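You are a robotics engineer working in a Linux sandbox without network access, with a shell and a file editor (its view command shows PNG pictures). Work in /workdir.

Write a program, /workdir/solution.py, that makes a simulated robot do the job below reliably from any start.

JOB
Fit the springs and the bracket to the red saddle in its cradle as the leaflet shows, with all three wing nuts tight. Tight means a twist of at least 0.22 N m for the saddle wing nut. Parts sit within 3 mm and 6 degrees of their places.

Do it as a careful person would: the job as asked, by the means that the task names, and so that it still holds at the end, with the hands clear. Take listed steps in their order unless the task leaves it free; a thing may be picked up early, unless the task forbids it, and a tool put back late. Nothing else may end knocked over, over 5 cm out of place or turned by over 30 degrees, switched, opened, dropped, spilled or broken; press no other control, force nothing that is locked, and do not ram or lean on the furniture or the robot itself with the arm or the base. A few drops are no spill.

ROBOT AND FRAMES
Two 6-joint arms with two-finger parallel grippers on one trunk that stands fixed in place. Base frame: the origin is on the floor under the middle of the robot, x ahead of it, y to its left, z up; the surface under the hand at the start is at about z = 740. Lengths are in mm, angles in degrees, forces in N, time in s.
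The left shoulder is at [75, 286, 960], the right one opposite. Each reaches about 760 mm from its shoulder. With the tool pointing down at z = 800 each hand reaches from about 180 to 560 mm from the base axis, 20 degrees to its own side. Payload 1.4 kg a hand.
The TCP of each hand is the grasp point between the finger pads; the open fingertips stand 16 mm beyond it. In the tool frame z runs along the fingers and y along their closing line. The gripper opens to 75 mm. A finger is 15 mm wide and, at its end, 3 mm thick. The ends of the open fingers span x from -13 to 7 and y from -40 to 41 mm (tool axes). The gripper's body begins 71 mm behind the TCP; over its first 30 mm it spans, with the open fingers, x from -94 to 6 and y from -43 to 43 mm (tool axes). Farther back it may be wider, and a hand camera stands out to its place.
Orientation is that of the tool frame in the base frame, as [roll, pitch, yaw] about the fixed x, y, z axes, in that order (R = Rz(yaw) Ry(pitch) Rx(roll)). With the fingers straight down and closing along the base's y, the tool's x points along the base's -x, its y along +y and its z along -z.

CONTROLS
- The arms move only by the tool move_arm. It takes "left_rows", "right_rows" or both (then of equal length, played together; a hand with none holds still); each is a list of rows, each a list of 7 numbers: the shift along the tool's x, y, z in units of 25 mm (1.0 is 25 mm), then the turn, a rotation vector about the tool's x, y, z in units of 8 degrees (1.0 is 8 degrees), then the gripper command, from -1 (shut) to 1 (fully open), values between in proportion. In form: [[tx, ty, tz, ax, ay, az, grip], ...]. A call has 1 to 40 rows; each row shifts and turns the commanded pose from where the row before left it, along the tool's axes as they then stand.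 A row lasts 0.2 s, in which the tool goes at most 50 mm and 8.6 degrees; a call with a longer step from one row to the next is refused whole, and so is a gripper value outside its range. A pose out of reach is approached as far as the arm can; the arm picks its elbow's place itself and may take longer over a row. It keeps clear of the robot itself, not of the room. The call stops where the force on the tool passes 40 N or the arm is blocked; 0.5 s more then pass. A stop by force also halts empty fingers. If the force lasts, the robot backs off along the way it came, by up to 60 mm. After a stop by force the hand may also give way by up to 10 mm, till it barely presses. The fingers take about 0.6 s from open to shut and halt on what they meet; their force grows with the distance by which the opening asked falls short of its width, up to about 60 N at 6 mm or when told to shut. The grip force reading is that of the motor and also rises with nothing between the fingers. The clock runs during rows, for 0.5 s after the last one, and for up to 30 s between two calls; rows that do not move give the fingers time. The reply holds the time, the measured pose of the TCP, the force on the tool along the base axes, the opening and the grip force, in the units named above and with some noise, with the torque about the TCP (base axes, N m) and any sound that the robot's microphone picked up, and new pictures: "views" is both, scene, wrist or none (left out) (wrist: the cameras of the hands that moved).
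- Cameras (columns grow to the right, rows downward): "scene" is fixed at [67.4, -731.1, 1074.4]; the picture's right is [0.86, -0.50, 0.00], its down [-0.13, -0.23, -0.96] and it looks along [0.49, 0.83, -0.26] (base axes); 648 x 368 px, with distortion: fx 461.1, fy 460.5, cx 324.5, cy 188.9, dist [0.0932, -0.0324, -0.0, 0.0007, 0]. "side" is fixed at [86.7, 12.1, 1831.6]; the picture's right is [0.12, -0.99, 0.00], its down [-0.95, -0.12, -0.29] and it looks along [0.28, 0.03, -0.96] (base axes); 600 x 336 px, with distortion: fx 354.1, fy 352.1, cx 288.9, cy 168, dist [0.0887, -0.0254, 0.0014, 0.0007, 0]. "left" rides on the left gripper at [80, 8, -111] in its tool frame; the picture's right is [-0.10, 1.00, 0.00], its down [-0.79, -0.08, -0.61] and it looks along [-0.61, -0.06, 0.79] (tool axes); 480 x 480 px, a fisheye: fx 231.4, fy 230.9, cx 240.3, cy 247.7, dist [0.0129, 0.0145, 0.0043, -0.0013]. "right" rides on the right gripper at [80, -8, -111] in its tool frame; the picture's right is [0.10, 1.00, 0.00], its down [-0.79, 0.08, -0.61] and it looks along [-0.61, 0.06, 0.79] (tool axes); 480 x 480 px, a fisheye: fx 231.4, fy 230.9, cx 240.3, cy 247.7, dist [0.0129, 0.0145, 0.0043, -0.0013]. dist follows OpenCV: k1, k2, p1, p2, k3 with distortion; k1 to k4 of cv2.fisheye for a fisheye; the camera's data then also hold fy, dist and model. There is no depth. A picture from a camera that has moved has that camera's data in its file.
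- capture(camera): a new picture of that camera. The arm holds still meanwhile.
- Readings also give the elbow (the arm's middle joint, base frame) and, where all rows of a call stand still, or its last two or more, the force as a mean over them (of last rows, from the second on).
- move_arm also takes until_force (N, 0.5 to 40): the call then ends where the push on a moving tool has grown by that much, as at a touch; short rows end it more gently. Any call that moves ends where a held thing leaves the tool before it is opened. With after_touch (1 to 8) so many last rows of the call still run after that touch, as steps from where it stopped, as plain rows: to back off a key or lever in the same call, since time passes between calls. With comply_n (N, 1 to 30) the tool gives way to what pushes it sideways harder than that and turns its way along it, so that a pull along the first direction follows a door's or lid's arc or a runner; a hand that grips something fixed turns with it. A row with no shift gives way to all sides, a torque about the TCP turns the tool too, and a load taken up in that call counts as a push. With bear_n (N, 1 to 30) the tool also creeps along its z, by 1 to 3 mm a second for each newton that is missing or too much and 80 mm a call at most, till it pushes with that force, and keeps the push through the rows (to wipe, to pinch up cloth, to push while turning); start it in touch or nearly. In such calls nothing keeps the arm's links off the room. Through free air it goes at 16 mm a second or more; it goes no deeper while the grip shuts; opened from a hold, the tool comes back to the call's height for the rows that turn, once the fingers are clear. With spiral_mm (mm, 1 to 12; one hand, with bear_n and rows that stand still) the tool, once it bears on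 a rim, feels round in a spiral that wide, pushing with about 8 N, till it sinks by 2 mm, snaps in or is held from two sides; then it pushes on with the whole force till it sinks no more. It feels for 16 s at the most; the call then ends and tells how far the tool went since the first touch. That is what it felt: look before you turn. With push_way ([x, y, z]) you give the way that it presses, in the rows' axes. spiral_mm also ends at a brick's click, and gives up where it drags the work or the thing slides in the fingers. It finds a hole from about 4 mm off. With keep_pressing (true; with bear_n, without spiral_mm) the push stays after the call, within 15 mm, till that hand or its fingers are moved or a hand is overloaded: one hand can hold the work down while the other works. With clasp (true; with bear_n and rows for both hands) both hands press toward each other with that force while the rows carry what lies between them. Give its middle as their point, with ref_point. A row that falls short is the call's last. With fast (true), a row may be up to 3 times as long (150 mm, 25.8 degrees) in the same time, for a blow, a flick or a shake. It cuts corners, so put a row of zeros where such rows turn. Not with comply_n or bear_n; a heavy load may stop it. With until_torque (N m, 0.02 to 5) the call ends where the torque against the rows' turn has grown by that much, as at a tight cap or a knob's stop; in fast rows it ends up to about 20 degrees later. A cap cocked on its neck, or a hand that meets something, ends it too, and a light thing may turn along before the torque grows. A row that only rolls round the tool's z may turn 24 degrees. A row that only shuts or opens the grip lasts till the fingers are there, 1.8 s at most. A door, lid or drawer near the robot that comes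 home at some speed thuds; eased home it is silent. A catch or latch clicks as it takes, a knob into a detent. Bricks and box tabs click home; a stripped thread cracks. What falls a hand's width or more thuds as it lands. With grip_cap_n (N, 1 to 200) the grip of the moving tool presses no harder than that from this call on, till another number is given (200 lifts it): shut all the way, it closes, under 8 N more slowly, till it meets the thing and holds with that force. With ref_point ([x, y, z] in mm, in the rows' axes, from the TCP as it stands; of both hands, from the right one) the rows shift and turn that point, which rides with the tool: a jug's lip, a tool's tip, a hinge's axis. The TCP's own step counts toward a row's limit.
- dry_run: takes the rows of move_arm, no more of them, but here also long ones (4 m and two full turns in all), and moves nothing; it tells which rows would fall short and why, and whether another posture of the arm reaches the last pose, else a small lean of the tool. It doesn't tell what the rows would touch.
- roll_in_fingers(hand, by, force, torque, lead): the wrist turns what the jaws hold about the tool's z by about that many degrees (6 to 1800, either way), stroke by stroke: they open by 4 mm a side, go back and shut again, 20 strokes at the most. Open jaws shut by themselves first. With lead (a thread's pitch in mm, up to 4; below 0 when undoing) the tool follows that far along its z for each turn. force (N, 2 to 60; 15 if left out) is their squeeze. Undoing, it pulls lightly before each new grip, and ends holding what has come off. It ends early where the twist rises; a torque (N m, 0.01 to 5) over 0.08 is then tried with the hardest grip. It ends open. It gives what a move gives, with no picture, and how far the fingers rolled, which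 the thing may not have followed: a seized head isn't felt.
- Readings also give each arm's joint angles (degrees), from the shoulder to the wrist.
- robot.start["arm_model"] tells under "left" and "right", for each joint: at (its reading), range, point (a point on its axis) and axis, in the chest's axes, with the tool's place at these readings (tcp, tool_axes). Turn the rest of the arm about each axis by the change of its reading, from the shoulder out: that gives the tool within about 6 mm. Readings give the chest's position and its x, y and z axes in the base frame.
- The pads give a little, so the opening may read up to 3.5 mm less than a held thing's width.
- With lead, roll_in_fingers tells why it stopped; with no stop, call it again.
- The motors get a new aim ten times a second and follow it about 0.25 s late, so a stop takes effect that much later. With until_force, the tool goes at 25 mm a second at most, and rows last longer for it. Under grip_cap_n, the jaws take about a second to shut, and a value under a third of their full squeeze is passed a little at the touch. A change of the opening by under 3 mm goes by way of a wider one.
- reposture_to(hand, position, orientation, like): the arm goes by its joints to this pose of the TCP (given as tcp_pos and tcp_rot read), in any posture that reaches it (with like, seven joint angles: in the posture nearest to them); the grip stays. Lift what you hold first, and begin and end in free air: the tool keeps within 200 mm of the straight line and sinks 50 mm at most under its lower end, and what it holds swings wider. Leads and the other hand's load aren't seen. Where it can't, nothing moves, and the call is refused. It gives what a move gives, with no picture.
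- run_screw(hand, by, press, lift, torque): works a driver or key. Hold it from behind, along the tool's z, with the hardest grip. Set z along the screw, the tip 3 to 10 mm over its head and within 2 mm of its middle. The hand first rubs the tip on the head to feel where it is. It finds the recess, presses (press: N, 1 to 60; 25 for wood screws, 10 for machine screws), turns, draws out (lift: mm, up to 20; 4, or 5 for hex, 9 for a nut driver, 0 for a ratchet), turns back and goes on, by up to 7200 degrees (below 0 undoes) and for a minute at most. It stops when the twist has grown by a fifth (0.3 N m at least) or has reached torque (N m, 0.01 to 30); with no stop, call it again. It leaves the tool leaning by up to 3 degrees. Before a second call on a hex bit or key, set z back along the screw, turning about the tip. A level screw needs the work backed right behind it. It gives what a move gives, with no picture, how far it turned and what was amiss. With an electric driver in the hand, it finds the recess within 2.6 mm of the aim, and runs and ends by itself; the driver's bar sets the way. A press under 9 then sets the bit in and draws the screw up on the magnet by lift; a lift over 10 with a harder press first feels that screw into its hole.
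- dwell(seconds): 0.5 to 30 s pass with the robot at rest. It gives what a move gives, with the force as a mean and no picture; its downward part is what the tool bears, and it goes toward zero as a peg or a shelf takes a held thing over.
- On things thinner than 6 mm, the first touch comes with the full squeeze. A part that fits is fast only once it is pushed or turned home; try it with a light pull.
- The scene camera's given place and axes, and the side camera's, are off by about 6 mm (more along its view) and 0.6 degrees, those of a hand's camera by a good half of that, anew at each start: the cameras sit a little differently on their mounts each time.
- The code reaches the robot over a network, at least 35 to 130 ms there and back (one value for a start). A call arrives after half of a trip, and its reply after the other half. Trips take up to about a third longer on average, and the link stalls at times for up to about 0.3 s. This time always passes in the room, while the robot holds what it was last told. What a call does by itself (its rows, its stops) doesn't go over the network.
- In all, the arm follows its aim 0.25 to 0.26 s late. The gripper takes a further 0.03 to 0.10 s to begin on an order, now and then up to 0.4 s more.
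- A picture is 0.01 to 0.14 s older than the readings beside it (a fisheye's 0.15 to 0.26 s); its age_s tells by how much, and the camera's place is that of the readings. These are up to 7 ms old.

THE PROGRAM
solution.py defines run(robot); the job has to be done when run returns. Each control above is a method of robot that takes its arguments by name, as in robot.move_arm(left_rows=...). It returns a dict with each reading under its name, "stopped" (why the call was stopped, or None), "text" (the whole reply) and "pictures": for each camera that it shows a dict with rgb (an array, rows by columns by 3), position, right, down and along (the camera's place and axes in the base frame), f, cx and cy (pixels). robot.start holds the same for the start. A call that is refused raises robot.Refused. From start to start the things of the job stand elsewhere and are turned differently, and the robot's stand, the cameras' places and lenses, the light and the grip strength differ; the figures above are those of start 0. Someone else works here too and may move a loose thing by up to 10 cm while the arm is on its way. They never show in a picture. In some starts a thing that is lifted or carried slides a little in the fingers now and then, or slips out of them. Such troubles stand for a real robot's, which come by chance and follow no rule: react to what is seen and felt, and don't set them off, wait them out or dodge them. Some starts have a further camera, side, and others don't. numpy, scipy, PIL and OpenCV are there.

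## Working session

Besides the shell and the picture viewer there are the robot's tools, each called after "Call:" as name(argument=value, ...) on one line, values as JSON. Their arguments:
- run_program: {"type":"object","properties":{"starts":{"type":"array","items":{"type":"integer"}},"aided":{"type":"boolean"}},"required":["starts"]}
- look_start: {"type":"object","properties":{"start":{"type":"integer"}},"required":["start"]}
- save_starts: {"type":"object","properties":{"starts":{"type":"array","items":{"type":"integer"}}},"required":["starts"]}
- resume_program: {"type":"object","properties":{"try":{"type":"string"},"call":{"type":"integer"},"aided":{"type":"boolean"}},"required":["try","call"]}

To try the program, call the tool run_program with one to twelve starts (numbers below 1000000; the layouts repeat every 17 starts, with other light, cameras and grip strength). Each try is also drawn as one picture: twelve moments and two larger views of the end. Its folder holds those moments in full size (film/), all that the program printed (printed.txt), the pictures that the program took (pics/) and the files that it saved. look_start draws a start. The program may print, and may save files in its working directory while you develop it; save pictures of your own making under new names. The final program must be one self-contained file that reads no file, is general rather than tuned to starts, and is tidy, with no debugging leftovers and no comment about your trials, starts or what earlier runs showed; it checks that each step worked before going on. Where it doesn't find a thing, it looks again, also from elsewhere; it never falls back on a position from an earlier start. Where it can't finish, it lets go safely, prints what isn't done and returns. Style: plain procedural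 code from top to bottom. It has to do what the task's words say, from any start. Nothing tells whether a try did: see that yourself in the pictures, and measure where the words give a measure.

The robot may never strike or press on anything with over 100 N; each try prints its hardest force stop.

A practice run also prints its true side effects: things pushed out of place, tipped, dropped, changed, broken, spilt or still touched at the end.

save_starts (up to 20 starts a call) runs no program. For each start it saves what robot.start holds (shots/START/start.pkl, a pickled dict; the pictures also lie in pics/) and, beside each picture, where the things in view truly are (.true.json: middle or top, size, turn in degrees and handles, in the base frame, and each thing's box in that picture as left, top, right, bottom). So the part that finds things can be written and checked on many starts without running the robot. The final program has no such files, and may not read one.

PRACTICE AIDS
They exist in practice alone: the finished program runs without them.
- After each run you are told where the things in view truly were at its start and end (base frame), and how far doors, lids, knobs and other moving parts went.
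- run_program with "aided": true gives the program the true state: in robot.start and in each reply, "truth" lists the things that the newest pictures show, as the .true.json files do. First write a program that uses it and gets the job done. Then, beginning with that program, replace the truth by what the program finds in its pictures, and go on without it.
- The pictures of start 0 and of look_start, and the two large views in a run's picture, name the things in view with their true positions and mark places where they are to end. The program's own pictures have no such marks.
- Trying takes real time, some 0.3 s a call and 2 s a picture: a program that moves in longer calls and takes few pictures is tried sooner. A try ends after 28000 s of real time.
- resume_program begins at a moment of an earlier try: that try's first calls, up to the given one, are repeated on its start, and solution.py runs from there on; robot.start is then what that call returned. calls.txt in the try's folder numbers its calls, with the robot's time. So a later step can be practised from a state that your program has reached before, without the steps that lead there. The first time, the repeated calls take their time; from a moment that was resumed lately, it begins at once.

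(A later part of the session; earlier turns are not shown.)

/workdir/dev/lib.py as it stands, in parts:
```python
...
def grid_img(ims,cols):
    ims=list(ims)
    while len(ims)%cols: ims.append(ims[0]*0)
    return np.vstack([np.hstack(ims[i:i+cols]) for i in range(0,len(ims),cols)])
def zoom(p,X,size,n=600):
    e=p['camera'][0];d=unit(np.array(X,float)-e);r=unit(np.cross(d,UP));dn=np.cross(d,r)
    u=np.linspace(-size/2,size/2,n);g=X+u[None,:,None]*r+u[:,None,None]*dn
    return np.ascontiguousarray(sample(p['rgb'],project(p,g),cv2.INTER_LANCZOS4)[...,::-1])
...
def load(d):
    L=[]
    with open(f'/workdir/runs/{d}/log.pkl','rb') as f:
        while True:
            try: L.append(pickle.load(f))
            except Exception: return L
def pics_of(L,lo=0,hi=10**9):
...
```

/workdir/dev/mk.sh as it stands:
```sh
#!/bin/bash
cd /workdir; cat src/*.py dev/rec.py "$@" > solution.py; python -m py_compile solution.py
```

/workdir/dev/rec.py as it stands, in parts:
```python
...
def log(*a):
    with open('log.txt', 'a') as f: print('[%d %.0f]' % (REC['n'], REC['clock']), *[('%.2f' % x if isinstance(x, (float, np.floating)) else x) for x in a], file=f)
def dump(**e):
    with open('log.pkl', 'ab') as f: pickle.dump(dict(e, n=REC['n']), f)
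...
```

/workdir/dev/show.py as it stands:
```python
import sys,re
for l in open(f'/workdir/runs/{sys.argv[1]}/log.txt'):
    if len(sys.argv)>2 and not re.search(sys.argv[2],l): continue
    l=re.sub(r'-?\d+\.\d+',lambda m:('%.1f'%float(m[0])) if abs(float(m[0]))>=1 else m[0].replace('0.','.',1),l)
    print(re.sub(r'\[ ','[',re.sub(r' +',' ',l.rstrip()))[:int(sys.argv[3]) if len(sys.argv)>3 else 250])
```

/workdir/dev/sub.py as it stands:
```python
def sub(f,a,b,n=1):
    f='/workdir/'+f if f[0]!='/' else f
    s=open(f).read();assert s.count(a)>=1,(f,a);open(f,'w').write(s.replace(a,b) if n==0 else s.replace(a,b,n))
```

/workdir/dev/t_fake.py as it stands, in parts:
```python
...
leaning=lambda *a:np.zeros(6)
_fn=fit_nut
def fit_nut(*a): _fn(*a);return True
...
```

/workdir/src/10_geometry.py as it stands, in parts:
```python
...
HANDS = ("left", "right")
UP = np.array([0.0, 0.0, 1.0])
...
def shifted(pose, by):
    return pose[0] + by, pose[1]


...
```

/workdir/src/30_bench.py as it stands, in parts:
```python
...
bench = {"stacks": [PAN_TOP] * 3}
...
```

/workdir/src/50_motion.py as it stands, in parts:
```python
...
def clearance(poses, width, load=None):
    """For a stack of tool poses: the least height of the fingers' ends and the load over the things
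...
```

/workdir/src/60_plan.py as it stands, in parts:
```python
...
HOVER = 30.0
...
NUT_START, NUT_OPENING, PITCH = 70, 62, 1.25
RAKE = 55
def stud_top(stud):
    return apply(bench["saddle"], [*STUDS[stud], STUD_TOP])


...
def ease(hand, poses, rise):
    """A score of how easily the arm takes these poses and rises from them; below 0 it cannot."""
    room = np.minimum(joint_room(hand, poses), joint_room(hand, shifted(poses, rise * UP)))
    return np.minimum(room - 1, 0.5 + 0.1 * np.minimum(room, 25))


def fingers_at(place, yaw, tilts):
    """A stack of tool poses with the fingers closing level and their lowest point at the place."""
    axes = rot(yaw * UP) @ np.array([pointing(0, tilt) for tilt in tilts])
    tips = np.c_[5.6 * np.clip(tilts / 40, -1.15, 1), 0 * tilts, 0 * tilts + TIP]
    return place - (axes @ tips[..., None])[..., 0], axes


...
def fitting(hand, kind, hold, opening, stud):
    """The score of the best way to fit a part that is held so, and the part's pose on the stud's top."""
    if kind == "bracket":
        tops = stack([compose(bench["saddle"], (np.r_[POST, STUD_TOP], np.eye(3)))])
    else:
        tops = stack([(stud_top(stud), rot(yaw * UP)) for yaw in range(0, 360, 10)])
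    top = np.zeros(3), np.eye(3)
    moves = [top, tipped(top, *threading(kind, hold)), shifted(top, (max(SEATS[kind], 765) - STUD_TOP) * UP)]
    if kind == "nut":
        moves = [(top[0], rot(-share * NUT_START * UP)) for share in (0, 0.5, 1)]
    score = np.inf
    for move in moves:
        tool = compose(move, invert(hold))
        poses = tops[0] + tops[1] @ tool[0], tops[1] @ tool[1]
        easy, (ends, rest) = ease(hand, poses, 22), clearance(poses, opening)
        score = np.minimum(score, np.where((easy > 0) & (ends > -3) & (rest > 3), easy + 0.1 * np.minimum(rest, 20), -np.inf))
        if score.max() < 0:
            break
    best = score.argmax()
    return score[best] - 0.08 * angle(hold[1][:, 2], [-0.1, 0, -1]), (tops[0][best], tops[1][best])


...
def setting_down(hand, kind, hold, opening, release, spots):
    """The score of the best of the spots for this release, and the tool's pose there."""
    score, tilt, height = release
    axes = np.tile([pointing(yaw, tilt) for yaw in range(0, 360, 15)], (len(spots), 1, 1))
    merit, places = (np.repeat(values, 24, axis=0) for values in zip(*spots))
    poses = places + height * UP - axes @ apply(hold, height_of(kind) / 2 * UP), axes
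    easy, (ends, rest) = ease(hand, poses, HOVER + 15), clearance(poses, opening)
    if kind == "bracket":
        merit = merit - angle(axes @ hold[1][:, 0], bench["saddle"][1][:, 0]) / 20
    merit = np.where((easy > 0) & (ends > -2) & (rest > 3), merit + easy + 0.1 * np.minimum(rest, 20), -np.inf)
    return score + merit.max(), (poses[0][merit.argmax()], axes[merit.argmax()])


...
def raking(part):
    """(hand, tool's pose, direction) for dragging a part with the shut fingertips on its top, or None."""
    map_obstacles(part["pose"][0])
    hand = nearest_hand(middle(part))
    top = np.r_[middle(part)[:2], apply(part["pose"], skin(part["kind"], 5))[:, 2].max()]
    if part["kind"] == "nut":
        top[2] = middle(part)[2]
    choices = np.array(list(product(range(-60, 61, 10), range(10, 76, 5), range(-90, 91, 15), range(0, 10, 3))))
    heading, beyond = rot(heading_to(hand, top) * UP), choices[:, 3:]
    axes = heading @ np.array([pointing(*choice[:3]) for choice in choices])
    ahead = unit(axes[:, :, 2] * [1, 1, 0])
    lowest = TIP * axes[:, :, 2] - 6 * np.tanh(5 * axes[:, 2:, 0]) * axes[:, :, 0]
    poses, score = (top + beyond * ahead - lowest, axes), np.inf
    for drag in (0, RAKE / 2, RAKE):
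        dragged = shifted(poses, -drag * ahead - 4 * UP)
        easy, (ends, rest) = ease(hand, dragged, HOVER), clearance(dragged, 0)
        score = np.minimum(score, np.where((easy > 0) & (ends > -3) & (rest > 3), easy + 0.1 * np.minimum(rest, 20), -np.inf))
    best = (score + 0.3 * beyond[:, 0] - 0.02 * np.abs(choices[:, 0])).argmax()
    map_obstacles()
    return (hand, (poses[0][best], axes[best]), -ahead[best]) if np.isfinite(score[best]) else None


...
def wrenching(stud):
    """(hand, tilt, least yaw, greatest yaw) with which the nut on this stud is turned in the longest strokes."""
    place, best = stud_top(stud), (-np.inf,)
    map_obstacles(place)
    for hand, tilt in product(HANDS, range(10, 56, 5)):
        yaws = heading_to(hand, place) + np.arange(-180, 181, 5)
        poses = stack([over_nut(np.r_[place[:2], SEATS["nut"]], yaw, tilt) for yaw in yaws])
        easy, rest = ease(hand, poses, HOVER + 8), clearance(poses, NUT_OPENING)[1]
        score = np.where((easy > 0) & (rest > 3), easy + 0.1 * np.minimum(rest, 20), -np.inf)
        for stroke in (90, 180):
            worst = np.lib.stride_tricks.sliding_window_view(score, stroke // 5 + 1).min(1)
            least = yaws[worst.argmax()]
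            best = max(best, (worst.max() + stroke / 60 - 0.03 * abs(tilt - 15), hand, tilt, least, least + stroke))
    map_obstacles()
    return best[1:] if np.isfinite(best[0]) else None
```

```bash
cd /workdir && python - <<'EOF'
import sys;sys.path.insert(0,'dev')
from sub import sub
f='src/60_plan.py'
sub(f,'''def fingers_at(''','''def comfort(hand, poses, opening, rise, overlap):
    """A score of each of a stack of tool poses: -inf if the arm can't take it, if the hand meets
    something, or if the fingertips go deeper into something than by the overlap."""
    score = ease(hand, poses, rise)
    near = score > 0
    ends, rest = clearance((poses[0][near], poses[1][near]), opening)
    score[near] += np.where((ends > -overlap) & (rest > 3), 0.1 * np.minimum(rest, 20) + 0.1 * np.minimum(ends, 0), -np.inf)
    return np.where(near, score, -np.inf)


def fingers_at(''')
sub(f,'''        poses = tops[0] + tops[1] @ tool[0], tops[1] @ tool[1]
        easy, (ends, rest) = ease(hand, poses, 22), clearance(poses, opening)
        score = np.minimum(score, np.where((easy > 0) & (ends > -3) & (rest > 3), easy + 0.1 * np.minimum(rest, 20), -np.inf))
''','''        score = np.minimum(score, comfort(hand, (tops[0] + tops[1] @ tool[0], tops[1] @ tool[1]), opening, 22, 7))
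''')
sub(f,'''    easy, (ends, rest) = ease(hand, poses, HOVER + 15), clearance(poses, opening)
''','''    merit = merit + comfort(hand, poses, opening, HOVER + 15, 2)
''')
sub(f,'''        merit = merit - angle''','''        merit -= angle''')
sub(f,'''    merit = np.where((easy > 0) & (ends > -2) & (rest > 3), merit + easy + 0.1 * np.minimum(rest, 20), -np.inf)
''','')
sub(f,'''    poses, score = (top + beyond * ahead - lowest, axes), np.inf
    for drag in (0, RAKE / 2, RAKE):
        dragged = shifted(poses, -drag * ahead - 4 * UP)
        easy, (ends, rest) = ease(hand, dragged, HOVER), clearance(dragged, 0)
        score = np.minimum(score, np.where((easy > 0) & (ends > -3) & (rest > 3), easy + 0.1 * np.minimum(rest, 20), -np.inf))
''','''    poses = top + beyond * ahead - lowest, axes
    score = np.min([comfort(hand, shifted(poses, -drag * ahead - 4 * UP), 0, HOVER, 3) for drag in (0, RAKE / 2, RAKE)], 0)
''')
sub(f,'''        easy, rest = ease(hand, poses, HOVER + 8), clearance(poses, NUT_OPENING)[1]
        score = np.where((easy > 0) & (rest > 3), easy + 0.1 * np.minimum(rest, 20), -np.inf)
''','''        score = comfort(hand, poses, NUT_OPENING, HOVER + 8, 3)
''')
EOF
time python dev/t_fake.py; grep -E "RAKE|CLEAR|SEARCH|LEFT|Error|TIGHT|stroke (0|1|2|15) " tmp/log.txt | cut -c1-160 | head -50
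```

```text
Not done: washer on stud 1, washer on stud 2, washer on stud 3, nut on stud 1, nut on stud 2, nut on stud 3
[135 0] RAKE pad [734.12 -83.24 746.5 ] [ 15.31  80.34  39.88  13.8  -25.01 -98.81]
[598 0] SEARCH washer
[727 0] SEARCH washer
[810 0] LEFT 6
real	2m37.444s
user	3m19.517s
sys	0m0.390s
```

```bash
cd /workdir && sed -i 's/^_fn=fit_nut/FRICTION=FRICTION*0.01\n_fn=fit_nut/' dev/t_fake.py; time python dev/t_fake.py; grep -E "RAKE|CLEAR|SEARCH|LEFT|Error|TIGHT|stroke (0|1|2|15) " tmp/log.txt | cut -c1-160 | head -50
```

```text
[53 0] RAKE pad [734.12 -83.24 746.5 ] [ 15.31  80.34  39.88  13.8  -25.01 -98.81]
[74 0] CLEAR spring [ 703.92 -118.62  753.94]
[450 0] TIGHTEN 0 ('left', 15, np.float64(-95.86007674944062), np.float64(84.13992325055938))
[456 0]   stroke 0 w 16.00 by 115.96 short -0.12 turns 0.52 [-0.09 -1.11  0.09] [0 0 0] 0
[461 0]   stroke 1 w 16.00 by 180.23 short -0.12 turns 1.02 [0.12 1.08 0.12] [0 0 0] 0
[465 0]   stroke 2 w 16.00 by 180.00 short -0.12 turns 1.52 [0.12 1.08 0.12] [0 0 0] 0
[526 0]   stroke 15 w 16.00 by 180.00 short -0.12 turns 8.02 [0.12 1.08 0.12] [0 0 0] 0
[602 0] TIGHTEN 1 ('left', 15, np.float64(-97.76193929797172), np.float64(82.23806070202828))
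[608 0]   stroke 0 w 16.00 by 148.07 short -0.12 turns 0.61 [-0.07 -0.79  0.06] [0 0 0] 0
[613 0]   stroke 1 w 16.00 by 180.23 short -0.12 turns 1.11 [0.12 0.77 0.09] [0 0 0] 0
[617 0]   stroke 2 w 16.00 by 180.00 short -0.12 turns 1.61 [0.12 0.77 0.09] [0 0 0] 0
[678 0]   stroke 15 w 16.00 by 180.00 short -0.12 turns 8.11 [0.12 0.77 0.09] [0 0 0] 0
[753 0] TIGHTEN 2 ('left', 15, np.float64(-119.85751824228774), np.float64(60.14248175771226))
[759 0]   stroke 0 w 16.00 by 140.09 short -0.12 turns 0.58 [-0.53 -0.98  0.09] [0 0 0] 0
[764 0]   stroke 1 w 16.00 by 180.23 short -0.12 turns 1.08 [0.56 0.94 0.12] [0 0 0] 0
[768 0]   stroke 2 w 16.00 by 180.00 short -0.12 turns 1.58 [0.56 0.94 0.12] [0 0 0] 0
[829 0]   stroke 15 w 16.00 by 180.00 short -0.12 turns 8.08 [0.56 0.94 0.12] [0 0 0] 0
[865 0] LEFT 0
real	1m17.505s
user	1m28.365s
sys	0m0.359s
```

```bash
cd /workdir && dev/mk.sh
```

```text
(no output)
```

Call:
run_program(starts=[103,105,106,110,112,114], aided=true)

```text
start 103: the program ran to its end; ended at 4269 s after 2247 calls; force stops 0; side effects: none; picture: runs/012_start103/film.png
truly, at the start (base frame, mm): rubber pad middle [357.0, -148.0, 751.0], turned 176.0 degrees; saddle washer middle [420.0, -111.0, 750.0], turned -80.0 degrees; rubber pad middle [365.0, -13.0, 746.0], turned -18.0 degrees; saddle washer middle [524.0, -209.0, 750.0], turned -62.0 degrees; rubber pad middle [381.0, 94.0, 746.0], turned 12.0 degrees; saddle washer middle [570.0, -147.0, 750.0], turned -110.0 degrees; coil spring middle [751.0, -185.0, 760.0], turned 8.0 degrees; spring cup middle [565.0, -336.0, 745.0], turned 69.0 degrees; coil spring middle [517.0, -115.0, 769.0], turned -151.0 degrees; spring cup middle [508.0, -313.0, 745.0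], turned -119.0 degrees; nose spacer middle [503.0, -64.0, 759.0], turned 175.0 degrees; saddle bracket middle [444.0, 466.0, 777.0], turned -95.0 degrees; saddle wing nut middle [360.0, -98.0, 755.0], turned -163.0 degrees; saddle wing nut middle [758.0, -137.0, 751.0], turned -175.0 degrees; saddle wing nut middle [521.0, -257.0, 760.0], turned -153.0 degrees; pedal block middle [495.0, -385.0, 776.0], turned -80.0 degrees
truly, at the end (base frame, mm): rubber pad middle [514.0, 17.0, 764.0], turned 21.0 degrees; saddle washer middle [572.0, 202.0, 810.0], turned -151.0 degrees; rubber pad middle [572.0, 201.0, 764.0], turned 20.0 degrees; saddle washer middle [412.0, 322.0, 749.0], turned 125.0 degrees; rubber pad middle [456.0, 201.0, 764.0], turned 78.0 degrees; saddle washer middle [394.0, 358.0, 741.0], turned -135.0 degrees; coil spring middle [456.0, 201.0, 786.0], turned 16.0 degrees; spring cup middle [456.0, 201.0, 804.0], turned -146.0 degrees; coil spring middle [573.0, 201.0, 786.0], turned -158.0 degrees; spring cup middle [572.0, 201.0, 804.0], turned -116.0 degrees; nose spacer middle [513.0, 17.0, 787.0], turned -62.0 degrees; saddle bracket middle [516.0, 109.0, 846.0], turned -82.0 degrees; saddle wing nut middle [360.0, -98.0, 755.0], turned -163.0 degrees; saddle wing nut middle [758.0, -137.0, 751.0], turned -175.0 degrees; saddle wing nut middle [521.0, -257.0, 760.0], turned -153.0 degrees; knurled nut middle [540.0, -517.0, 874.0], turned -90.0 degrees
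Not done: washer on stud 2, washer on stud 3, nut on stud 1, nut on stud 2, nut on stud 3

start 105: the program ran to its end; ended at 1268 s after 568 calls; force stops 0; side effects: none; picture: runs/012_start105/film.png
truly, at the start (base frame, mm): rubber pad middle [442.0, -5.0, 746.0], turned -18.0 degrees; saddle washer middle [425.0, -60.0, 756.0], turned -119.0 degrees; rubber pad middle [486.0, -103.0, 755.0], turned 134.0 degrees; saddle washer middle [351.0, -77.0, 750.0], turned -78.0 degrees; rubber pad middle [645.0, -144.0, 753.0], turned -70.0 degrees; saddle washer middle [427.0, -169.0, 754.0], turned -104.0 degrees; coil spring middle [572.0, -210.0, 769.0], turned 46.0 degrees; spring cup middle [501.0, -290.0, 745.0], turned 69.0 degrees; coil spring middle [288.0, -241.0, 754.0], turned 134.0 degrees; spring cup middle [687.0, -57.0, 745.0], turned -60.0 degrees; nose spacer middle [413.0, -262.0, 762.0], turned 94.0 degrees; saddle bracket middle [464.0, 495.0, 777.0], turned -5.0 degrees; saddle wing nut middle [554.0, -100.0, 760.0], turned -146.0 degrees; saddle wing nut middle [325.0, -133.0, 760.0], turned -28.0 degrees; saddle wing nut middle [378.0, 1.0, 749.0], turned 8.0 degrees; pedal block middle [445.0, -335.0, 776.0], turned -80.0 degrees
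truly, at the end (base frame, mm): rubber pad middle [524.0, 253.0, 764.0], turned -30.0 degrees; saddle washer middle [425.0, -60.0, 756.0], turned -119.0 degrees; rubber pad middle [408.0, 253.0, 764.0], turned 123.0 degrees; saddle washer middle [351.0, -77.0, 750.0], turned -78.0 degrees; rubber pad middle [466.0, 69.0, 764.0], turned 57.0 degrees; saddle washer middle [427.0, -169.0, 754.0], turned -104.0 degrees; coil spring middle [520.0, 257.0, 791.0], turned 19.0 degrees; spring cup middle [501.0, -290.0, 745.0], turned 69.0 degrees; coil spring middle [288.0, -241.0, 754.0], turned 134.0 degrees; spring cup middle [687.0, -57.0, 745.0], turned -60.0 degrees; nose spacer middle [413.0, -262.0, 762.0], turned 94.0 degrees; saddle bracket middle [464.0, 495.0, 777.0], turned -5.0 degrees; saddle wing nut middle [554.0, -100.0, 760.0], turned -146.0 degrees; saddle wing nut middle [325.0, -133.0, 760.0], turned -28.0 degrees; saddle wing nut middle [378.0, 1.0, 749.0], turned 8.0 degrees; knurled nut middle [490.0, -467.0, 874.0], turned -90.0 degrees
Not done: spring on stud 2, spacer on stud 3, cup on stud 1, cup on stud 2, bracket on stud 3, washer on stud 1, washer on stud 2, washer on stud 3, nut on stud 1, nut on stud 2, nut on stud 3

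start 106: the program ran to its end; ended at 4092 s after 2291 calls; force stops 0; side effects: seat cup on the floor; picture: runs/012_start106/film.png
truly, at the start (base frame, mm): rubber pad middle [305.0, 22.0, 746.0], turned 51.0 degrees; saddle washer middle [457.0, -67.0, 750.0], turned -101.0 degrees; rubber pad middle [571.0, -84.0, 755.0], turned 164.0 degrees; saddle washer middle [384.0, -140.0, 750.0], turned -80.0 degrees; rubber pad middle [691.0, -125.0, 746.0], turned 132.0 degrees; saddle washer middle [451.0, -121.0, 750.0], turned -105.0 degrees; coil spring middle [733.0, -194.0, 760.0], turned 29.0 degrees; spring cup middle [509.0, -115.0, 754.0], turned -168.0 degrees; coil spring middle [522.0, -276.0, 760.0], turned 43.0 degrees; spring cup middle [321.0, 100.0, 745.0], turned -156.0 degrees; nose spacer middle [597.0, -162.0, 771.0], turned -144.0 degrees; saddle bracket middle [431.0, 471.0, 777.0], turned 177.0 degrees; saddle wing nut middle [539.0, -182.0, 760.0], turned -23.0 degrees; saddle wing nut middle [359.0, -296.0, 751.0], turned 3.0 degrees; saddle wing nut middle [357.0, -9.0, 753.0], turned -79.0 degrees; pedal block middle [445.0, -335.0, 776.0], turned -80.0 degrees
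truly, at the end (base frame, mm): rubber pad middle [522.0, 251.0, 764.0], turned 98.0 degrees; saddle washer middle [457.0, -67.0, 750.0], turned -101.0 degrees; rubber pad middle [407.0, 250.0, 764.0], turned -60.0 degrees; saddle washer middle [384.0, -140.0, 750.0], turned -80.0 degrees; rubber pad middle [466.0, 67.0, 764.0], turned 37.0 degrees; saddle washer middle [451.0, -121.0, 750.0], turned -105.0 degrees; coil spring middle [406.0, 250.0, 786.0], turned 27.0 degrees; spring cup middle [113.0, 427.0, 5.0], turned -174.0 degrees; coil spring middle [522.0, 251.0, 786.0], turned 29.0 degrees; spring cup middle [522.0, 251.0, 804.0], turned -123.0 degrees; nose spacer middle [466.0, 67.0, 788.0], turned -151.0 degrees; saddle bracket middle [431.0, 471.0, 777.0], turned 177.0 degrees; saddle wing nut middle [539.0, -182.0, 760.0], turned -23.0 degrees; saddle wing nut middle [359.0, -296.0, 751.0], turned 3.0 degrees; saddle wing nut middle [357.0, -9.0, 753.0], turned -79.0 degrees; knurled nut middle [490.0, -467.0, 874.0], turned -90.0 degrees
Not done: cup on stud 2, bracket on stud 3, washer on stud 1, washer on stud 2, washer on stud 3, nut on stud 1, nut on stud 2, nut on stud 3

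start 110: the program ran to its end; ended at 3548 s after 1741 calls; force stops 0; side effects: none; picture: runs/012_start110/film.png
truly, at the start (base frame, mm): rubber pad middle [315.0, 12.0, 746.0], turned 152.0 degrees; saddle washer middle [377.0, -70.0, 750.0], turned -89.0 degrees; rubber pad middle [553.0, -78.0, 755.0], turned -7.0 degrees; saddle washer middle [500.0, -157.0, 750.0], turned -101.0 degrees; rubber pad middle [738.0, -82.0, 746.0], turned 145.0 degrees; saddle washer middle [367.0, -154.0, 750.0], turned -85.0 degrees; coil spring middle [697.0, -225.0, 760.0], turned -106.0 degrees; spring cup middle [312.0, 167.0, 745.0], turned 8.0 degrees; coil spring middle [366.0, -295.0, 760.0], turned -166.0 degrees; spring cup middle [479.0, -106.0, 754.0], turned 128.0 degrees; nose spacer middle [634.0, -62.0, 771.0], turned 117.0 degrees; saddle bracket middle [596.0, 503.0, 777.0], turned 2.0 degrees; saddle wing nut middle [295.0, -227.0, 747.0], turned 124.0 degrees; saddle wing nut middle [473.0, -283.0, 751.0], turned -177.0 degrees; saddle wing nut middle [573.0, -155.0, 760.0], turned -86.0 degrees; pedal block middle [445.0, -335.0, 776.0], turned -80.0 degrees
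truly, at the end (base frame, mm): rubber pad middle [523.0, 253.0, 764.0], turned 152.0 degrees; saddle washer middle [377.0, -70.0, 750.0], turned -89.0 degrees; rubber pad middle [407.0, 253.0, 764.0], turned 57.0 degrees; saddle washer middle [500.0, -157.0, 750.0], turned -101.0 degrees; rubber pad middle [463.0, 69.0, 764.0], turned 147.0 degrees; saddle washer middle [367.0, -154.0, 750.0], turned -85.0 degrees; coil spring middle [406.0, 253.0, 786.0], turned -47.0 degrees; spring cup middle [523.0, 253.0, 804.0], turned 34.0 degrees; coil spring middle [523.0, 253.0, 786.0], turned -87.0 degrees; spring cup middle [407.0, 253.0, 804.0], turned 123.0 degrees; nose spacer middle [463.0, 69.0, 788.0], turned -160.0 degrees; saddle bracket middle [452.0, 474.0, 777.0], turned -123.0 degrees; saddle wing nut middle [295.0, -227.0, 747.0], turned 124.0 degrees; saddle wing nut middle [473.0, -283.0, 751.0], turned -177.0 degrees; saddle wing nut middle [573.0, -155.0, 760.0], turned -86.0 degrees; knurled nut middle [490.0, -467.0, 874.0], turned -90.0 degrees
Not done: bracket on stud 3, washer on stud 1, washer on stud 2, washer on stud 3, nut on stud 1, nut on stud 2, nut on stud 3

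start 112: the program ran to its end; ended at 992 s after 400 calls; force stops 0; side effects: none; picture: runs/012_start112/film.png
truly, at the start (base frame, mm): rubber pad middle [364.0, -16.0, 755.0], turned -17.0 degrees; saddle washer middle [270.0, -42.0, 750.0], turned -82.0 degrees; rubber pad middle [269.0, -220.0, 746.0], turned -2.0 degrees; saddle washer middle [385.0, -102.0, 750.0], turned -105.0 degrees; rubber pad middle [215.0, -34.0, 753.0], turned 170.0 degrees; saddle washer middle [292.0, -128.0, 754.0], turned -103.0 degrees; coil spring middle [543.0, -197.0, 760.0], turned 118.0 degrees; spring cup middle [209.0, 260.0, 745.0], turned 115.0 degrees; coil spring middle [628.0, -16.0, 760.0], turned -154.0 degrees; spring cup middle [455.0, -67.0, 754.0], turned 21.0 degrees; nose spacer middle [458.0, -207.0, 762.0], turned 45.0 degrees; saddle bracket middle [400.0, 598.0, 777.0], turned -175.0 degrees; saddle wing nut middle [229.0, 87.0, 751.0], turned -59.0 degrees; saddle wing nut middle [392.0, -222.0, 751.0], turned -103.0 degrees; saddle wing nut middle [438.0, -10.0, 760.0], turned -146.0 degrees; pedal block middle [345.0, -285.0, 776.0], turned -80.0 degrees
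truly, at the end (base frame, mm): rubber pad middle [423.0, 303.0, 764.0], turned -19.0 degrees; saddle washer middle [270.0, -42.0, 750.0], turned -82.0 degrees; rubber pad middle [307.0, 302.0, 764.0], turned -4.0 degrees; saddle washer middle [385.0, -102.0, 750.0], turned -105.0 degrees; rubber pad middle [215.0, -34.0, 753.0], turned 170.0 degrees; saddle washer middle [292.0, -128.0, 754.0], turned -103.0 degrees; coil spring middle [543.0, -197.0, 760.0], turned 118.0 degrees; spring cup middle [209.0, 260.0, 745.0], turned 115.0 degrees; coil spring middle [628.0, -16.0, 760.0], turned -154.0 degrees; spring cup middle [455.0, -67.0, 754.0], turned 21.0 degrees; nose spacer middle [458.0, -207.0, 762.0], turned 45.0 degrees; saddle bracket middle [400.0, 598.0, 777.0], turned -175.0 degrees; saddle wing nut middle [229.0, 87.0, 751.0], turned -59.0 degrees; saddle wing nut middle [392.0, -222.0, 751.0], turned -103.0 degrees; saddle wing nut middle [438.0, -10.0, 760.0], turned -146.0 degrees; knurled nut middle [390.0, -417.0, 874.0], turned -90.0 degrees
Not done: pad on stud 3, spring on stud 1, spring on stud 2, spacer on stud 3, cup on stud 1, cup on stud 2, bracket on stud 3, washer on stud 1, washer on stud 2, washer on stud 3, nut on stud 1, nut on stud 2, nut on stud 3

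start 114: the program ran to its end; ended at 1817 s after 1061 calls; force stops 0; side effects: none; picture: runs/012_start114/film.png
truly, at the start (base frame, mm): rubber pad middle [789.0, -252.0, 746.0], turned 135.0 degrees; saddle washer middle [459.0, -221.0, 750.0], turned -86.0 degrees; rubber pad middle [637.0, -261.0, 755.0], turned 137.0 degrees; saddle washer middle [514.0, -317.0, 750.0], turned -61.0 degrees; rubber pad middle [392.0, -430.0, 746.0], turned -55.0 degrees; saddle washer middle [411.0, -317.0, 750.0], turned -60.0 degrees; coil spring middle [782.0, -323.0, 760.0], turned -144.0 degrees; spring cup middle [374.0, -138.0, 745.0], turned 28.0 degrees; coil spring middle [562.0, -260.0, 769.0], turned 100.0 degrees; spring cup middle [622.0, -320.0, 754.0], turned 70.0 degrees; nose spacer middle [413.0, -231.0, 771.0], turned 77.0 degrees; saddle bracket middle [461.0, 347.0, 777.0], turned -117.0 degrees; saddle wing nut middle [465.0, -434.0, 751.0], turned -46.0 degrees; saddle wing nut middle [382.0, -26.0, 751.0], turned -104.0 degrees; saddle wing nut middle [580.0, -406.0, 751.0], turned -167.0 degrees; red saddle middle [515.0, 39.0, 789.0], turned -90.0 degrees
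truly, at the end (base frame, mm): rubber pad middle [789.0, -252.0, 746.0], turned 135.0 degrees; saddle washer middle [459.0, -221.0, 750.0], turned -86.0 degrees; rubber pad middle [637.0, -261.0, 755.0], turned 137.0 degrees; saddle washer middle [514.0, -317.0, 750.0], turned -61.0 degrees; rubber pad middle [506.0, -203.0, 755.0], turned -156.0 degrees; saddle washer middle [411.0, -317.0, 750.0], turned -60.0 degrees; coil spring middle [782.0, -323.0, 760.0], turned -144.0 degrees; spring cup middle [374.0, -138.0, 745.0], turned 28.0 degrees; coil spring middle [562.0, -260.0, 769.0], turned 100.0 degrees; spring cup middle [622.0, -320.0, 754.0], turned 70.0 degrees; nose spacer middle [413.0, -231.0, 771.0], turned 77.0 degrees; saddle bracket middle [461.0, 347.0, 777.0], turned -117.0 degrees; saddle wing nut middle [465.0, -434.0, 751.0], turned -46.0 degrees; saddle wing nut middle [382.0, -26.0, 751.0], turned -104.0 degrees; saddle wing nut middle [580.0, -406.0, 751.0], turned -167.0 degrees; tail reflector middle [392.0, 510.0, 761.0], turned -90.0 degrees
Not done: pad on stud 1, pad on stud 2, pad on stud 3, spring on stud 1, spring on stud 2, spacer on stud 3, cup on stud 1, cup on stud 2, bracket on stud 3, washer on stud 1, washer on stud 2, washer on stud 3, nut on stud 1, nut on stud 2, nut on stud 3
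```

```bash
cd /workdir; tail -qn1 runs/012_*/log.txt; python dev/show.py 012_start114 '^(?!.*found)' 170 | head -50
```

```text
[2247 4269] END real 8643 s, pics 456
[568 1268] END real 1500 s, pics 184
[2291 4092] END real 6152 s, pics 413
[1741 3548] END real 5224 s, pics 390
[378 992] END real 1171 s, pics 117
[1061 1817] END real 2323 s, pics 176
[64 140] PLAN pad 0 [392.9 -431.3 746.5 ] tilt .00 right grip 8.2 lean 42.5 w 32 True 10.3
[67 182] loose pad [1.8 -2.9 0. ] sup .92
[69 184] loose pad [1.1 -1.7 0. ] sup .76
[72 187] down [-.17 -.94 1.2] [-2.3 2.3 9.9]
[74 189] shut 30.1 32 [-.06 -.91 2. ] [-1.7 2.5 4.4]
[75 191] lifted [-.28 -.48 28.2] [-.8 -.2 -.5]
[76 191] held pad w 30.1 sup .80 [-.99 .62 1.1] [.09 -.56 -.07] TRUE [-4, 7, -1] z766 t0/0
[76 191] PUT ON pad 0 2.1 [39.6 63.1 47.5 23.0 3.2 2.0]
[79 199] held pad w 30.1 sup .83 [-.58 .08 .85] [-.26 -.09 .04] TRUE [-4, -3, -1] z823 t16/16
[79 199] saddle [.2 -2.7 1.2] 1.2 .38 stud [.08 -0. -.3 ] .47 z .91
[83 204] landed [-3.5 -2.6 -2.7 ] [-.8 -1.6 1.4]
[84 207] slid [5.1 3.5 -.96] [-2.2 -1. -.1]
[85 209] level [4.6 3.4 -6. ] dz -4.0 [-1.6 -1.3 -.2]
[85 209] RETRY
[88 213] held pad w 30.1 sup .85 [-0. .05 .03] [-.19 -.04 .03] TRUE [-4, -4, -1] z825 t16/16
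[88 213] saddle [.59 -.91 .15] 1.9 .37 stud [.08 .01 .42] .59 z 1.5
[92 218] landed [-3.4 -1.5 -3.2] [-.8 -.3 1.8]
[93 220] slid [4.8 3.8 -1.8] [-1.5 -1.6 .1]
[94 222] level [3.5 2.1 -2.4] dz -.43 [.1 .3 1.2]
[94 222] RETRY
[97 226] held pad w 29.9 sup .86 [.03 .02 .03] [.17 -.02 -.03] TRUE [-4, -4, -1] z825 t16/16
[97 226] saddle [1.1 .22 -1.1] 2.1 .36 stud [.04 .01 -.05] .49 z .35
[99 230] landed [-2.1 -3.1 -2.1] [-.8 -1.5 2.5]
[100 232] slid [6.4 2.5 .69] [-3.3 -1.9 2.6]
[101 234] level [7.1 3.4 -1.7] dz .33 [-2.9 -1.1 1.1]
[101 234] RETRY
[104 238] held pad w 29.8 sup .90 [-.08 .11 .29] [.12 -.15 -.02] TRUE [-4, -4, -1] z825 t16/16
[104 238] saddle [.78 .14 .54] 2.4 .34 stud [-.02 .04 .16] .49 z 1.1
[108 243] landed [-3.7 -1.1 -2.6] [-2.1 -1.4 2.4]
[109 245] slid [4.9 5.3 -1.8] [-2.4 -1.5 .1]
[110 247] level [4.2 4.6 -5.4] dz -3.4 [-1.9 -1.4 -.6]
[110 247] RETRY
[113 251] held pad w 29.6 sup .89 [-.02 -0. .05] [-.03 -.2 .01] TRUE [-4, -4, -1] z825 t15/16
[113 251] saddle [-.61 -.21 .13] 2.4 .40 stud [.01 .04 .16] .62 z 1.3
[117 256] landed [-5.6 -3.7 -3.8] [-1.6 -.8 2.3]
[118 258] slid [4. 4.6 -1.2] [-1.2 -1.4 1.6]
[119 260] level [4.5 5.1 -3.2] dz -1.2 [1.9 1.9 -.6]
[119 260] RETRY
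[122 264] held pad w 29.6 sup .89 [.16 -.02 -.13] [.07 .17 -.01] TRUE [-4, -4, -1] z825 t15/16
[122 264] saddle [.09 -.1 -.49] 2.3 .36 stud [.03 .09 .3 ] .56 z 1.1
[124 267] landed [-3.6 -4.0 -3.0] [-1.2 -.1 2.3]
[125 269] slid [4.0 1.3 .8 ] [-3.4 -2.6 .7]
[126 272] level [3.4 1.1 -3.1] dz -1.1 [-3.4 -2.5 1.5]
[126 272] RETRY
[127 274] SET DOWN pad [511.9 -209.6 766.9] [5.3 36.4 117.0 -12.3 -25.9 -32.5]
[130 282] set [517.0 -204.0 748.3] .57 [-.8 -.8 2.3]
[133 286] PLAN pad 0 [517.0 -204.0 755.5 ] tilt .00 right grip 8.2 lean 42.5 w 32 True 10.3
[135 292] loose pad [-3.2 -5.5 -0. ] sup .83
[137 294] loose pad [.3 .81 -0. ] sup .78
[143 300] down [-1.5 -.43 .25] [-3.4 .3 8.7]Traceback (most recent call last):
  File "/workdir/dev/show.py", line 5, in <module>
    print(re.sub(r'\[ ','[',re.sub(r' +',' ',l.rstrip()))[:int(sys.argv[3]) if len(sys.argv)>3 else 250])
    ~~~~~^^^^^^^^^^^^^^^^^^^^^^^^^^^^^^^^^^^^^^^^^^^^^^^^^^^^^^^^^^^^^^^^^^^^^^^^^^^^^^^^^^^^^^^^^^^^^^^^
BrokenPipeError: [Errno 32] Broken pipe
```

```bash
cd /workdir
cat > dev/brief.py <<'EOF'
import sys,re
for d in sys.argv[1:]:
    o=[]
    for l in open(f'/workdir/runs/{d}/log.txt'):
        w=l.replace('[',' ').replace(']',' ').split()
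        if len(w)<3: continue
        k=w[2]
        if k=='PLAN': o.append(' %s:%s%s%s'%(w[0],w[3][:3],w[4],'' if 'True' in w else '>' if 'False' in w else '?'))
        elif k=='FITTED': o.append('+')
        elif k=='END': o.append(' END %ss/%ss'%(w[1],w[4]))
        elif k in('RETRY','LOOK','NOT','LOST','RAKE','CLEAR','SEARCH','STOPPED','SET','TIGHTEN','Traceback','TIGHT','LEFT'): o.append({'RETRY':'r','LOOK':'L','NOT':'N','SET':'d','TIGHTEN':'t','TIGHT':'T','LEFT':' left%s'%w[-1],'STOPPED':'' if 'torque' in l else '!'}.get(k,'(%s)'%k))
    print(d[4:],re.sub('r{3,}',lambda m:'r%d'%len(m[0]),''.join(o)))
EOF
python dev/brief.py $(ls runs | grep ^012)
```

```text
start103 L 73:pad0+ 100:pad1+ 129:pad2>dL 158:pad2>dL 186:pad2r+LLLLLL 281:spr0+LLLLLL 375:spr1LLLLLL 438:spr1>LLLL 484:spr1?(RAKE)LLLL 535:spr1LLL 577:spr1+ 608:spa2>dL 633:spa2+ 656:cup0>d 673:cup0+ 704:cup1r3+ 772:bra2rd 803:bra2L 816:bra2r+ 868:was0r6d 947:was0r6d 1024:was0r6d 1102:was0!(LOST)L 1126:was0r6d(SEARCH) 1245:was0r4+ 1308:was1r6d 1407:was1L 1435:was1r6d 1521:was1r6d 1599:was1r6d(SEARCH) 1724:was1r6d 1802:was1r6d 1881:was1r6d 1959:was1!(LOST)L 1983:was1r4d(SEARCH) 2087:was1r6d 2167:was1r6d left5 END 4269s/8643s
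start105 L 73:pad0+ 98:pad1!L 125:pad1+ 153:pad2>d!(LOST)L 182:pad2r6d 248:pad2+LLL 301:spr0>dLL 339:spr0+(SEARCH)LLL(SEARCH)LLL(SEARCH)L left11 END 1268s/1500s
start106  64:pad0+ 90:pad1r4NL 154:pad1+ 177:pad2L 198:pad2r6d 265:pad2r6d 333:pad2r6d 400:pad2r6d(SEARCH) 520:pad2r3NL 584:pad2r6d!(LOST)LL 681:pad2>L 704:pad2r4+LLLLL 814:spr0>dLL 851:spr0L 865:spr0+ 891:spr1>d!(LOST)L 919:spr1+ 947:spa2r4+ 1021:cup0r6d 1112:cup0r6d 1208:cup0r6d 1295:cup0r6d 1388:cup0r6d(SEARCH) 1533:cup0r6d 1624:cup0r6d 1710:cup0r6d 1796:cup0r6d 1884:cup0r3+ 1947:cup1r6d 2039:cup1r6d 2125:cup1L(SEARCH)(SEARCH)(SEARCH) left8 END 4092s/6152s
start110  63:pad0+ 89:pad1rr+ 134:pad2?(RAKE)L 156:pad2?(RAKE)L 176:pad2?(RAKE)L 196:pad2?(RAKE)L 219:pad2?(RAKE)L(SEARCH) 283:pad2?(RAKE)L 303:pad2+LLLLL 380:spr0>dLLLL 433:spr0+LLLLL 505:spr1+LLL 563:spa2>dLLLL 620:spa2+ 645:cup0r6d 721:cup0r6d 819:cup0r6d 912:cup0r6d 1007:cup0r6d(SEARCH) 1143:cup0r6d 1236:cup0rr+ 1289:cup1+ 1316:bra2r6d 1399:bra2rd 1431:bra2L 1444:bra2rd 1477:bra2rd(SEARCH) 1549:bra2L 1562:bra2rd 1592:bra2L 1605:bra2rd 1637:bra2L(SEARCH) 1696:bra2rd 1726:bra2L left7 END 3548s/5224s
start112 L 68:pad0+ 92:pad1r+ 126:pad2>L 138:pad2>L 153:pad2>L 166:pad2>L 181:pad2>L(SEARCH) 235:pad2>L 247:pad2>L 262:pad2>L 275:pad2>L 288:pad2>L(SEARCH)L 349:pad2>L 362:pad2>L left13 END 992s/1171s
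start114  64:pad0r6d 133:pad0r6d 210:pad0r6d 288:pad0r6d 368:pad0r6d(SEARCH) 487:pad0r6d 564:pad0r6d 637:pad0r6d 716:pad0r6d 795:pad0r6d(SEARCH) 921:pad0r6d 988:pad0r6d left15 END 1817s/2323s
```

```bash
cd /workdir && sed -i '1s/.*/import sys,re,signal;signal.signal(signal.SIGPIPE,signal.SIG_DFL)/' dev/show.py && cat > dev/seg.py <<'EOF'
# python dev/seg.py RUN from to [regex] [width]
import sys,re,signal;signal.signal(signal.SIGPIPE,signal.SIG_DFL)
for l in open(f'/workdir/runs/{sys.argv[1]}/log.txt'):
    m=re.match(r'\[(\d+) \d+\] *',l)
    if not m or not int(sys.argv[2])<=int(m[1])<=int(sys.argv[3]) or (len(sys.argv)>4 and not re.search(sys.argv[4],l)): continue
    l=re.sub(r'-?\d+\.\d*',lambda m:('%.0f'%float(m[0]) if abs(float(m[0]))>=40 else '%.1f'%float(m[0]) if abs(float(m[0]))>=1 else m[0].replace('0.','.',1).rstrip('.-') or '0'),l[m.end():])
    print(m[1],re.sub(r'\[ | \]',lambda m:m[0].strip(),re.sub(r' +',' ',l.rstrip()))[:int(sys.argv[5]) if len(sys.argv)>5 else 150])
EOF
python dev/seg.py 012_start103 868 915; echo; python dev/seg.py 012_start110 645 690; echo;  python dev/seg.py 012_start106 1021 1060
```

```text
868 saddle [-.26 -1.5 2.1] -.17 .48 stud [0 0 0] .00 z .79
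868 FITTED bracket 2 [.25 .54 .56] sup .30 TRUE [-3, -3, 7] z808 t4/0
868 PLAN washer 0 [420 -111 750] tilt .00 left grip 5.2 lean -2.5 w 22 True 8.2
872 loose washer [-1.1 -.56 0] sup .63
875 loose washer [.34 .75 0] sup .67
879 down [-.95 1.6 .97] [.7 -1.5 4.1]
881 shut 19.4 22 [-1.2 1.8 1.1] [.2 .8 -.1]
882 lifted [-2.3 2.9 25.9] [-2.3 2.6 -.5]
884 held washer w 19.4 sup .71 [-3.0 -.41 .01] [-.01 1.9 .04] TRUE [0, 0, 0] z774 t4/2
884 PUT ON washer 0 3.1 [-6.2 59 49 71 1.7 -106]
887 held washer w 19.4 sup .77 [.45 .35 .01] [.1 -2.5 -.11] TRUE [-1, -1, 0] z833 t13/14
887 saddle [.84 -1.1 1.0] -.63 .42 stud [-.33 .26 .05] .24 z 1.9
892 landed [-.61 1.6 4.9] [-2.4 0 4.1]
893 slid [-1.4 -20.2 4.8] [-1.9 -.4 0]
894 level [.78 -3.2 2.6] dz -2.3 [-4.1 .1 .9]
894 RETRY
897 held washer w 19.4 sup .83 [.06 .07 -.04] [.06 -1.3 -.07] TRUE [-1, -1, 0] z830 t16/15
897 saddle [.45 -.45 .29] -.76 .43 stud [-.33 .15 .03] .25 z 2.2
900 landed [.96 .6 5.7] [1.1 .2 4.8]
901 slid [-1.9 -18.8 7.4] [1.1 .4 .2]
902 level [1.6 -1.6 2.5] dz -3.1 [-3.6 .2 .6]
902 RETRY
905 held washer w 19.4 sup .80 [-.01 -.02 -.05] [-.05 -.63 .01] TRUE [0, -1, 0] z830 t17/16
905 saddle [.25 -.49 -.36] -.87 .45 stud [.07 .25 .02] .23 z 1.8
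909 landed [2.6 2.1 6.2] [.9 .7 4.0]
910 slid [2.0 -19.7 6.3] [1.4 .3 1.2]
911 level [4.1 -3.8 3.2] dz -3.0 [-2.3 -.1 1.6]
911 RETRY
914 held washer w 19.4 sup .78 [.01 -.04 -.03] [-.08 -.01 .04] TRUE [0, -1, 0] z833 t18/17
914 saddle [.2 .31 -.12] -.71 .42 stud [-.53 -.2 0] .18 z 1.7

645 saddle [-.01 -1.9 .34] .70 .47 stud [0 0 0] .00 z .12
645 FITTED spacer 2 [-.55 .02 1.3] sup .55 TRUE [0, 1, 3] z768 t6/0
645 PLAN cup 0 [310 168 745] tilt .00 left grip 10.5 lean 5.0 w 31.0 True 15.2
647 loose cup [1.5 -.89 0] sup .68
649 loose cup [-.18 -.11 0] sup .70
652 down [-1.6 1.7 .59] [-.7 .6 7.8]
654 shut 29.4 31.0 [-1.9 1.9 1.3] [-.4 .4 2.4]
655 lifted [-.97 1.3 28.8] [0 -.7 -1.7]
656 held cup w 29.4 sup .64 [.14 .14 .01] [.08 .68 -.02] TRUE [0, 0, -1] z767 t3/1
656 PUT ON cup 0 4.7 [-3.2 46 72 60 -5.2 -92]
660 held cup w 29.4 sup .68 [-.07 -.12 -.01] [-.01 -.56 .01] TRUE [0, 0, 1] z830 t16/16
660 saddle [-1.1 -.62 -.41] .12 .42 stud [.03 -.34 -.09] .58 z -.38
664 landed [-.82 3.6 .49] [-2.0 -.2 3.2]
665 slid [-4.2 -23.1 1.5] [.2 -.2 .2]
666 level [-4.2 -8.4 -12.8] dz -13.3 [-.2 -1.6 -1.2]
666 RETRY
669 held cup w 29.4 sup .75 [-.01 .06 -.01] [.35 -.59 -.27] TRUE [0, 0, 1] z833 t17/16
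669 saddle [-.42 -.18 -.37] .03 .50 stud [.19 .05 .02] .62 z -.73
671 landed [.12 3.3 1.4] [0 1.1 4.2]
672 slid [-4.8 -24.3 -.59] [-.2 -.2 .2]
673 level [-4.4 -8.1 -10.6] dz -12.0 [-1.1 -1.9 -1.3]
673 RETRY
676 held cup w 29.4 sup .70 [-.09 -.03 -.03] [-.12 -.58 .09] TRUE [0, 0, 0] z832 t17/16
676 saddle [-.27 -.14 .05] .24 .55 stud [.05 0 0] .65 z -.68
679 landed [1.6 3.7 1.5] [-.1 .7 4.0]
680 slid [-3.4 -23.1 2.7] [-1.1 -.6 -.5]
681 level [-2.6 -8.5 -10.4] dz -11.9 [-2.1 -.6 -1.7]
681 RETRY
684 held cup w 29.4 sup .72 [.07 -.03 .03] [.36 .13 -.27] TRUE [0, 0, 1] z832 t17/17
684 saddle [.15 -.06 .05] .15 .55 stud [.09 -.04 -.04] .57 z -.67
686 landed [1.1 5.7 -4.8] [.6 -.6 .1]
687 slid [.09 .21 -4.9] [.2 5.2 .4]
688 level [.95 2.4 -10.6] dz -8.6 [.5 1.1 .9]
689 lowered [1.2 2.1 11.6] [-.3 -.5 6.3] 29.4
690 lowered [1.2 1.4 11.5] [.9 .6 8.0] 29.4

1021 saddle [-.59 -.84 2.8] .89 .68 stud [0 0 0] .00 z 1.1
1021 FITTED spacer 2 [.18 1.1 .38] sup .83 TRUE [2, 1, 0] z766 t0/0
1021 PLAN cup 0 [320 101 745] tilt .00 left grip 10.2 lean 12.5 w 31.0 True 14.7
1024 loose cup [1.3 -.82 0] sup .66
1027 loose cup [-2.1 .84 0] sup .59
1033 down [-.7 3.7 2.8] [-3.8 .7 11.1]
1035 shut 27.8 31.0 [2.2 3.1 3.0] [-2.0 .1 2.9]
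1036 lifted [4.3 3.6 26.0] [1.7 -.3 -.9]
1037 held cup w 27.8 sup .66 [.19 -.02 .03] [-.29 .98 .06] TRUE [1, 0, -2] z762 t1/2
1037 PUT ON cup 0 4.4 [-5.9 47 69 56 7.3 33.4]
1040 held cup w 27.8 sup .67 [.24 .23 -.12] [.37 -.24 .14] TRUE [-1, -1, 1] z830 t18/16
1040 saddle [1.1 .91 .12] 1.4 .31 stud [.86 .89 .07] .48 z 1.3
1045 landed [1.9 4.7 -2.8] [-1.8 .1 2.5]
1046 slid [22.0 -13.6 .16] [-2.2 1.5 -.8]
1047 level [14.3 1.3 -8.1] dz -6.1 [-1.0 .8 -.4]
1047 RETRY
1050 held cup w 27.8 sup .66 [.02 -.04 .01] [.09 -.12 .04] TRUE [-1, 0, 1] z829 t17/16
1050 saddle [.13 -.28 -.23] .95 .50 stud [.03 .35 -.51] .59 z .56
1055 landed [1.3 4.9 -2.2] [-.4 -.2 2.9]
1056 slid [21.2 -13.5 .83] [-.8 .2 -.1]
1057 level [13.8 1.3 -7.8] dz -5.8 [-1.1 .3 -.7]
1057 RETRY
1060 held cup w 27.8 sup .66 [-.08 .01 .01] [.11 -.05 .04] TRUE [-1, -1, 1] z828 t17/16
1060 saddle [.74 -1.1 0] .66 .44 stud [.01 .49 -.66] .63 z -.10
```

```bash
cd /workdir && rm -f tmp/a.png && cat > tmp/t.py <<'EOF'
import sys;sys.path.insert(0,'dev')
from lib import *
import signal
for d in sorted(x for x in os.listdir('runs') if x[:3] in('011','012')):
    L=[]
    with open(f'runs/{d}/log.pkl','rb') as f:
        while True:
            try: e=pickle.load(f)
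            except Exception: break
            if e['kind']=='move': L.append(e)
    pickle.dump(L,open(f'tmp/moves_{d}.pkl','wb'))
    for h in HANDS:
        M=[e for e in L if e['hand']==h];q=np.array([e['q'] for e in M]);a=np.array([e['aim'] for e in M]);F=np.array([np.linalg.norm(e['force']) for e in M])
        dq=np.diff(q,axis=0);lag=(a-q)[1:];o=[]
        for j in range(6):
            s=(np.abs(dq[:,j])>1.5)&(np.abs(dq[:,j])<12)&(F[1:]<3)
            p,n=lag[s&(dq[:,j]>0),j],lag[s&(dq[:,j]<0),j]
            o.append('%5.2f/%5.2f'%(np.median(p) if len(p) else np.nan,np.median(n) if len(n) else np.nan))
        if len(M)>60: print(d[4:].ljust(8),h[0],len(M),*o)
EOF
python tmp/t.py; cat > tmp/b.py <<'EOF'
import sys;sys.path.insert(0,'dev')
from lib import *
L=load('012_start110');S=[e for e in L if e['kind']=='state' and e['n']<=660][-1]
P=pics_of(L,660,660)+pics_of(L,684,684);ims=[]
bench.update(S['bench']);print(stud_top(0),[ (t['name'],t['centre']) for t in P[0]['truth'] if np.linalg.norm(t['centre']-stud_top(0))<70])
for p in P:
    print(p['camera'][0],p['tool'][0]);ims.append(zoom(p,stud_top(0)+[0,0,5],90,500))
cv2.imwrite('tmp/a.png',grid_img(ims,2))
EOF
python tmp/b.py
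```

```text
start51  l 276  0.13/-0.28  0.77/-0.49  0.16/-0.57  0.25/-0.26  0.34/-0.49  0.21/-0.34
start52  l 171  0.22/-0.27  0.76/-0.77  0.27/-0.42  0.31/-0.13  0.55/-0.17  0.37/-0.40
start55  l 249  0.16/-0.39  0.25/-0.97  0.68/ 0.04  0.13/-0.37  0.44/-0.57  0.18/-0.67
start58  l 327  0.15/-0.33  0.67/-0.33 -0.16/-0.89  0.65/ 0.12  0.58/-0.36  0.22/-0.21
start60  l 98  0.16/-0.26  0.76/ 0.29  0.11/-0.50  0.29/-0.02  0.23/  nan  0.47/-0.44
start60  r 164  0.23/-0.22  0.45/-0.54  0.33/-0.23  0.43/-0.08  0.25/-0.61  0.27/-0.38
start63  l 133  0.22/-0.18  0.69/-0.72  0.23/-0.33 -0.05/-0.37  0.54/-0.41  0.43/-0.29
start63  r 167  0.25/-0.17  0.89/-0.87  0.30/-0.27  0.14/-0.45  0.61/-0.38  0.26/-0.33
start103 l 1315  0.19/-0.30  0.83/-0.52  0.27/-0.40  0.25/-0.24  0.11/-0.24  0.42/-0.17
start103 r 374  0.23/-0.19  0.69/-0.71  0.43/-0.10  0.10/-0.39  0.29/-0.14  0.09/-0.22
start105 l 145  0.39/ 0.23  0.64/ 0.57 -0.09/-0.64  0.36/-0.19  0.04/-0.32  0.36/-0.29
start105 r 208  0.15/-0.19  0.60/ 0.41  0.24/-0.08 -0.05/-0.47  0.38/-0.33  0.32/-0.01
start106 l 1536  0.06/-0.36 -0.26/-1.27  1.50/ 1.11  0.11/-0.59  0.76/-0.21  0.10/-0.49
start106 r 272  0.15/-0.26  0.65/-0.63  0.34/-0.00  0.10/-0.42  0.25/-0.17  0.29/-0.14
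start110 l 1025  0.11/-0.25  0.71/-0.65  0.30/-0.15 -0.13/-0.78  0.30/-0.34  0.12/-0.52
start110 r 256  0.11/-0.17  0.63/ 0.55  0.17/-0.09 -0.21/-0.58  0.15/-0.35  0.33/-0.24
start112 l 141  0.15/-0.31  0.63/-0.47 -0.19/-0.44  0.16/-0.14 -0.04/-0.32  0.15/-0.35
start112 r 107  0.13/-0.22  1.25/ 1.56 -0.15/-0.67  0.21/ 0.04  0.32/ 0.22  0.36/ 0.33
start114 r 835  0.10/-0.31  1.27/-0.60  0.25/-0.39 -0.25/-1.03 -0.06/-0.61  0.11/-0.49
[523.17 249.24 822.12] [('rubber pad', [524.0, 253.0, 764.0]), ('spring cup', [524.0, 267.0, 839.0]), ('coil spring', [520.0, 257.0, 790.0])]
[516.26 212.76 970.43] [524.17 268.27 850.66]
[516.18 215.13 974.8 ] [524.45 267.23 853.54]
```

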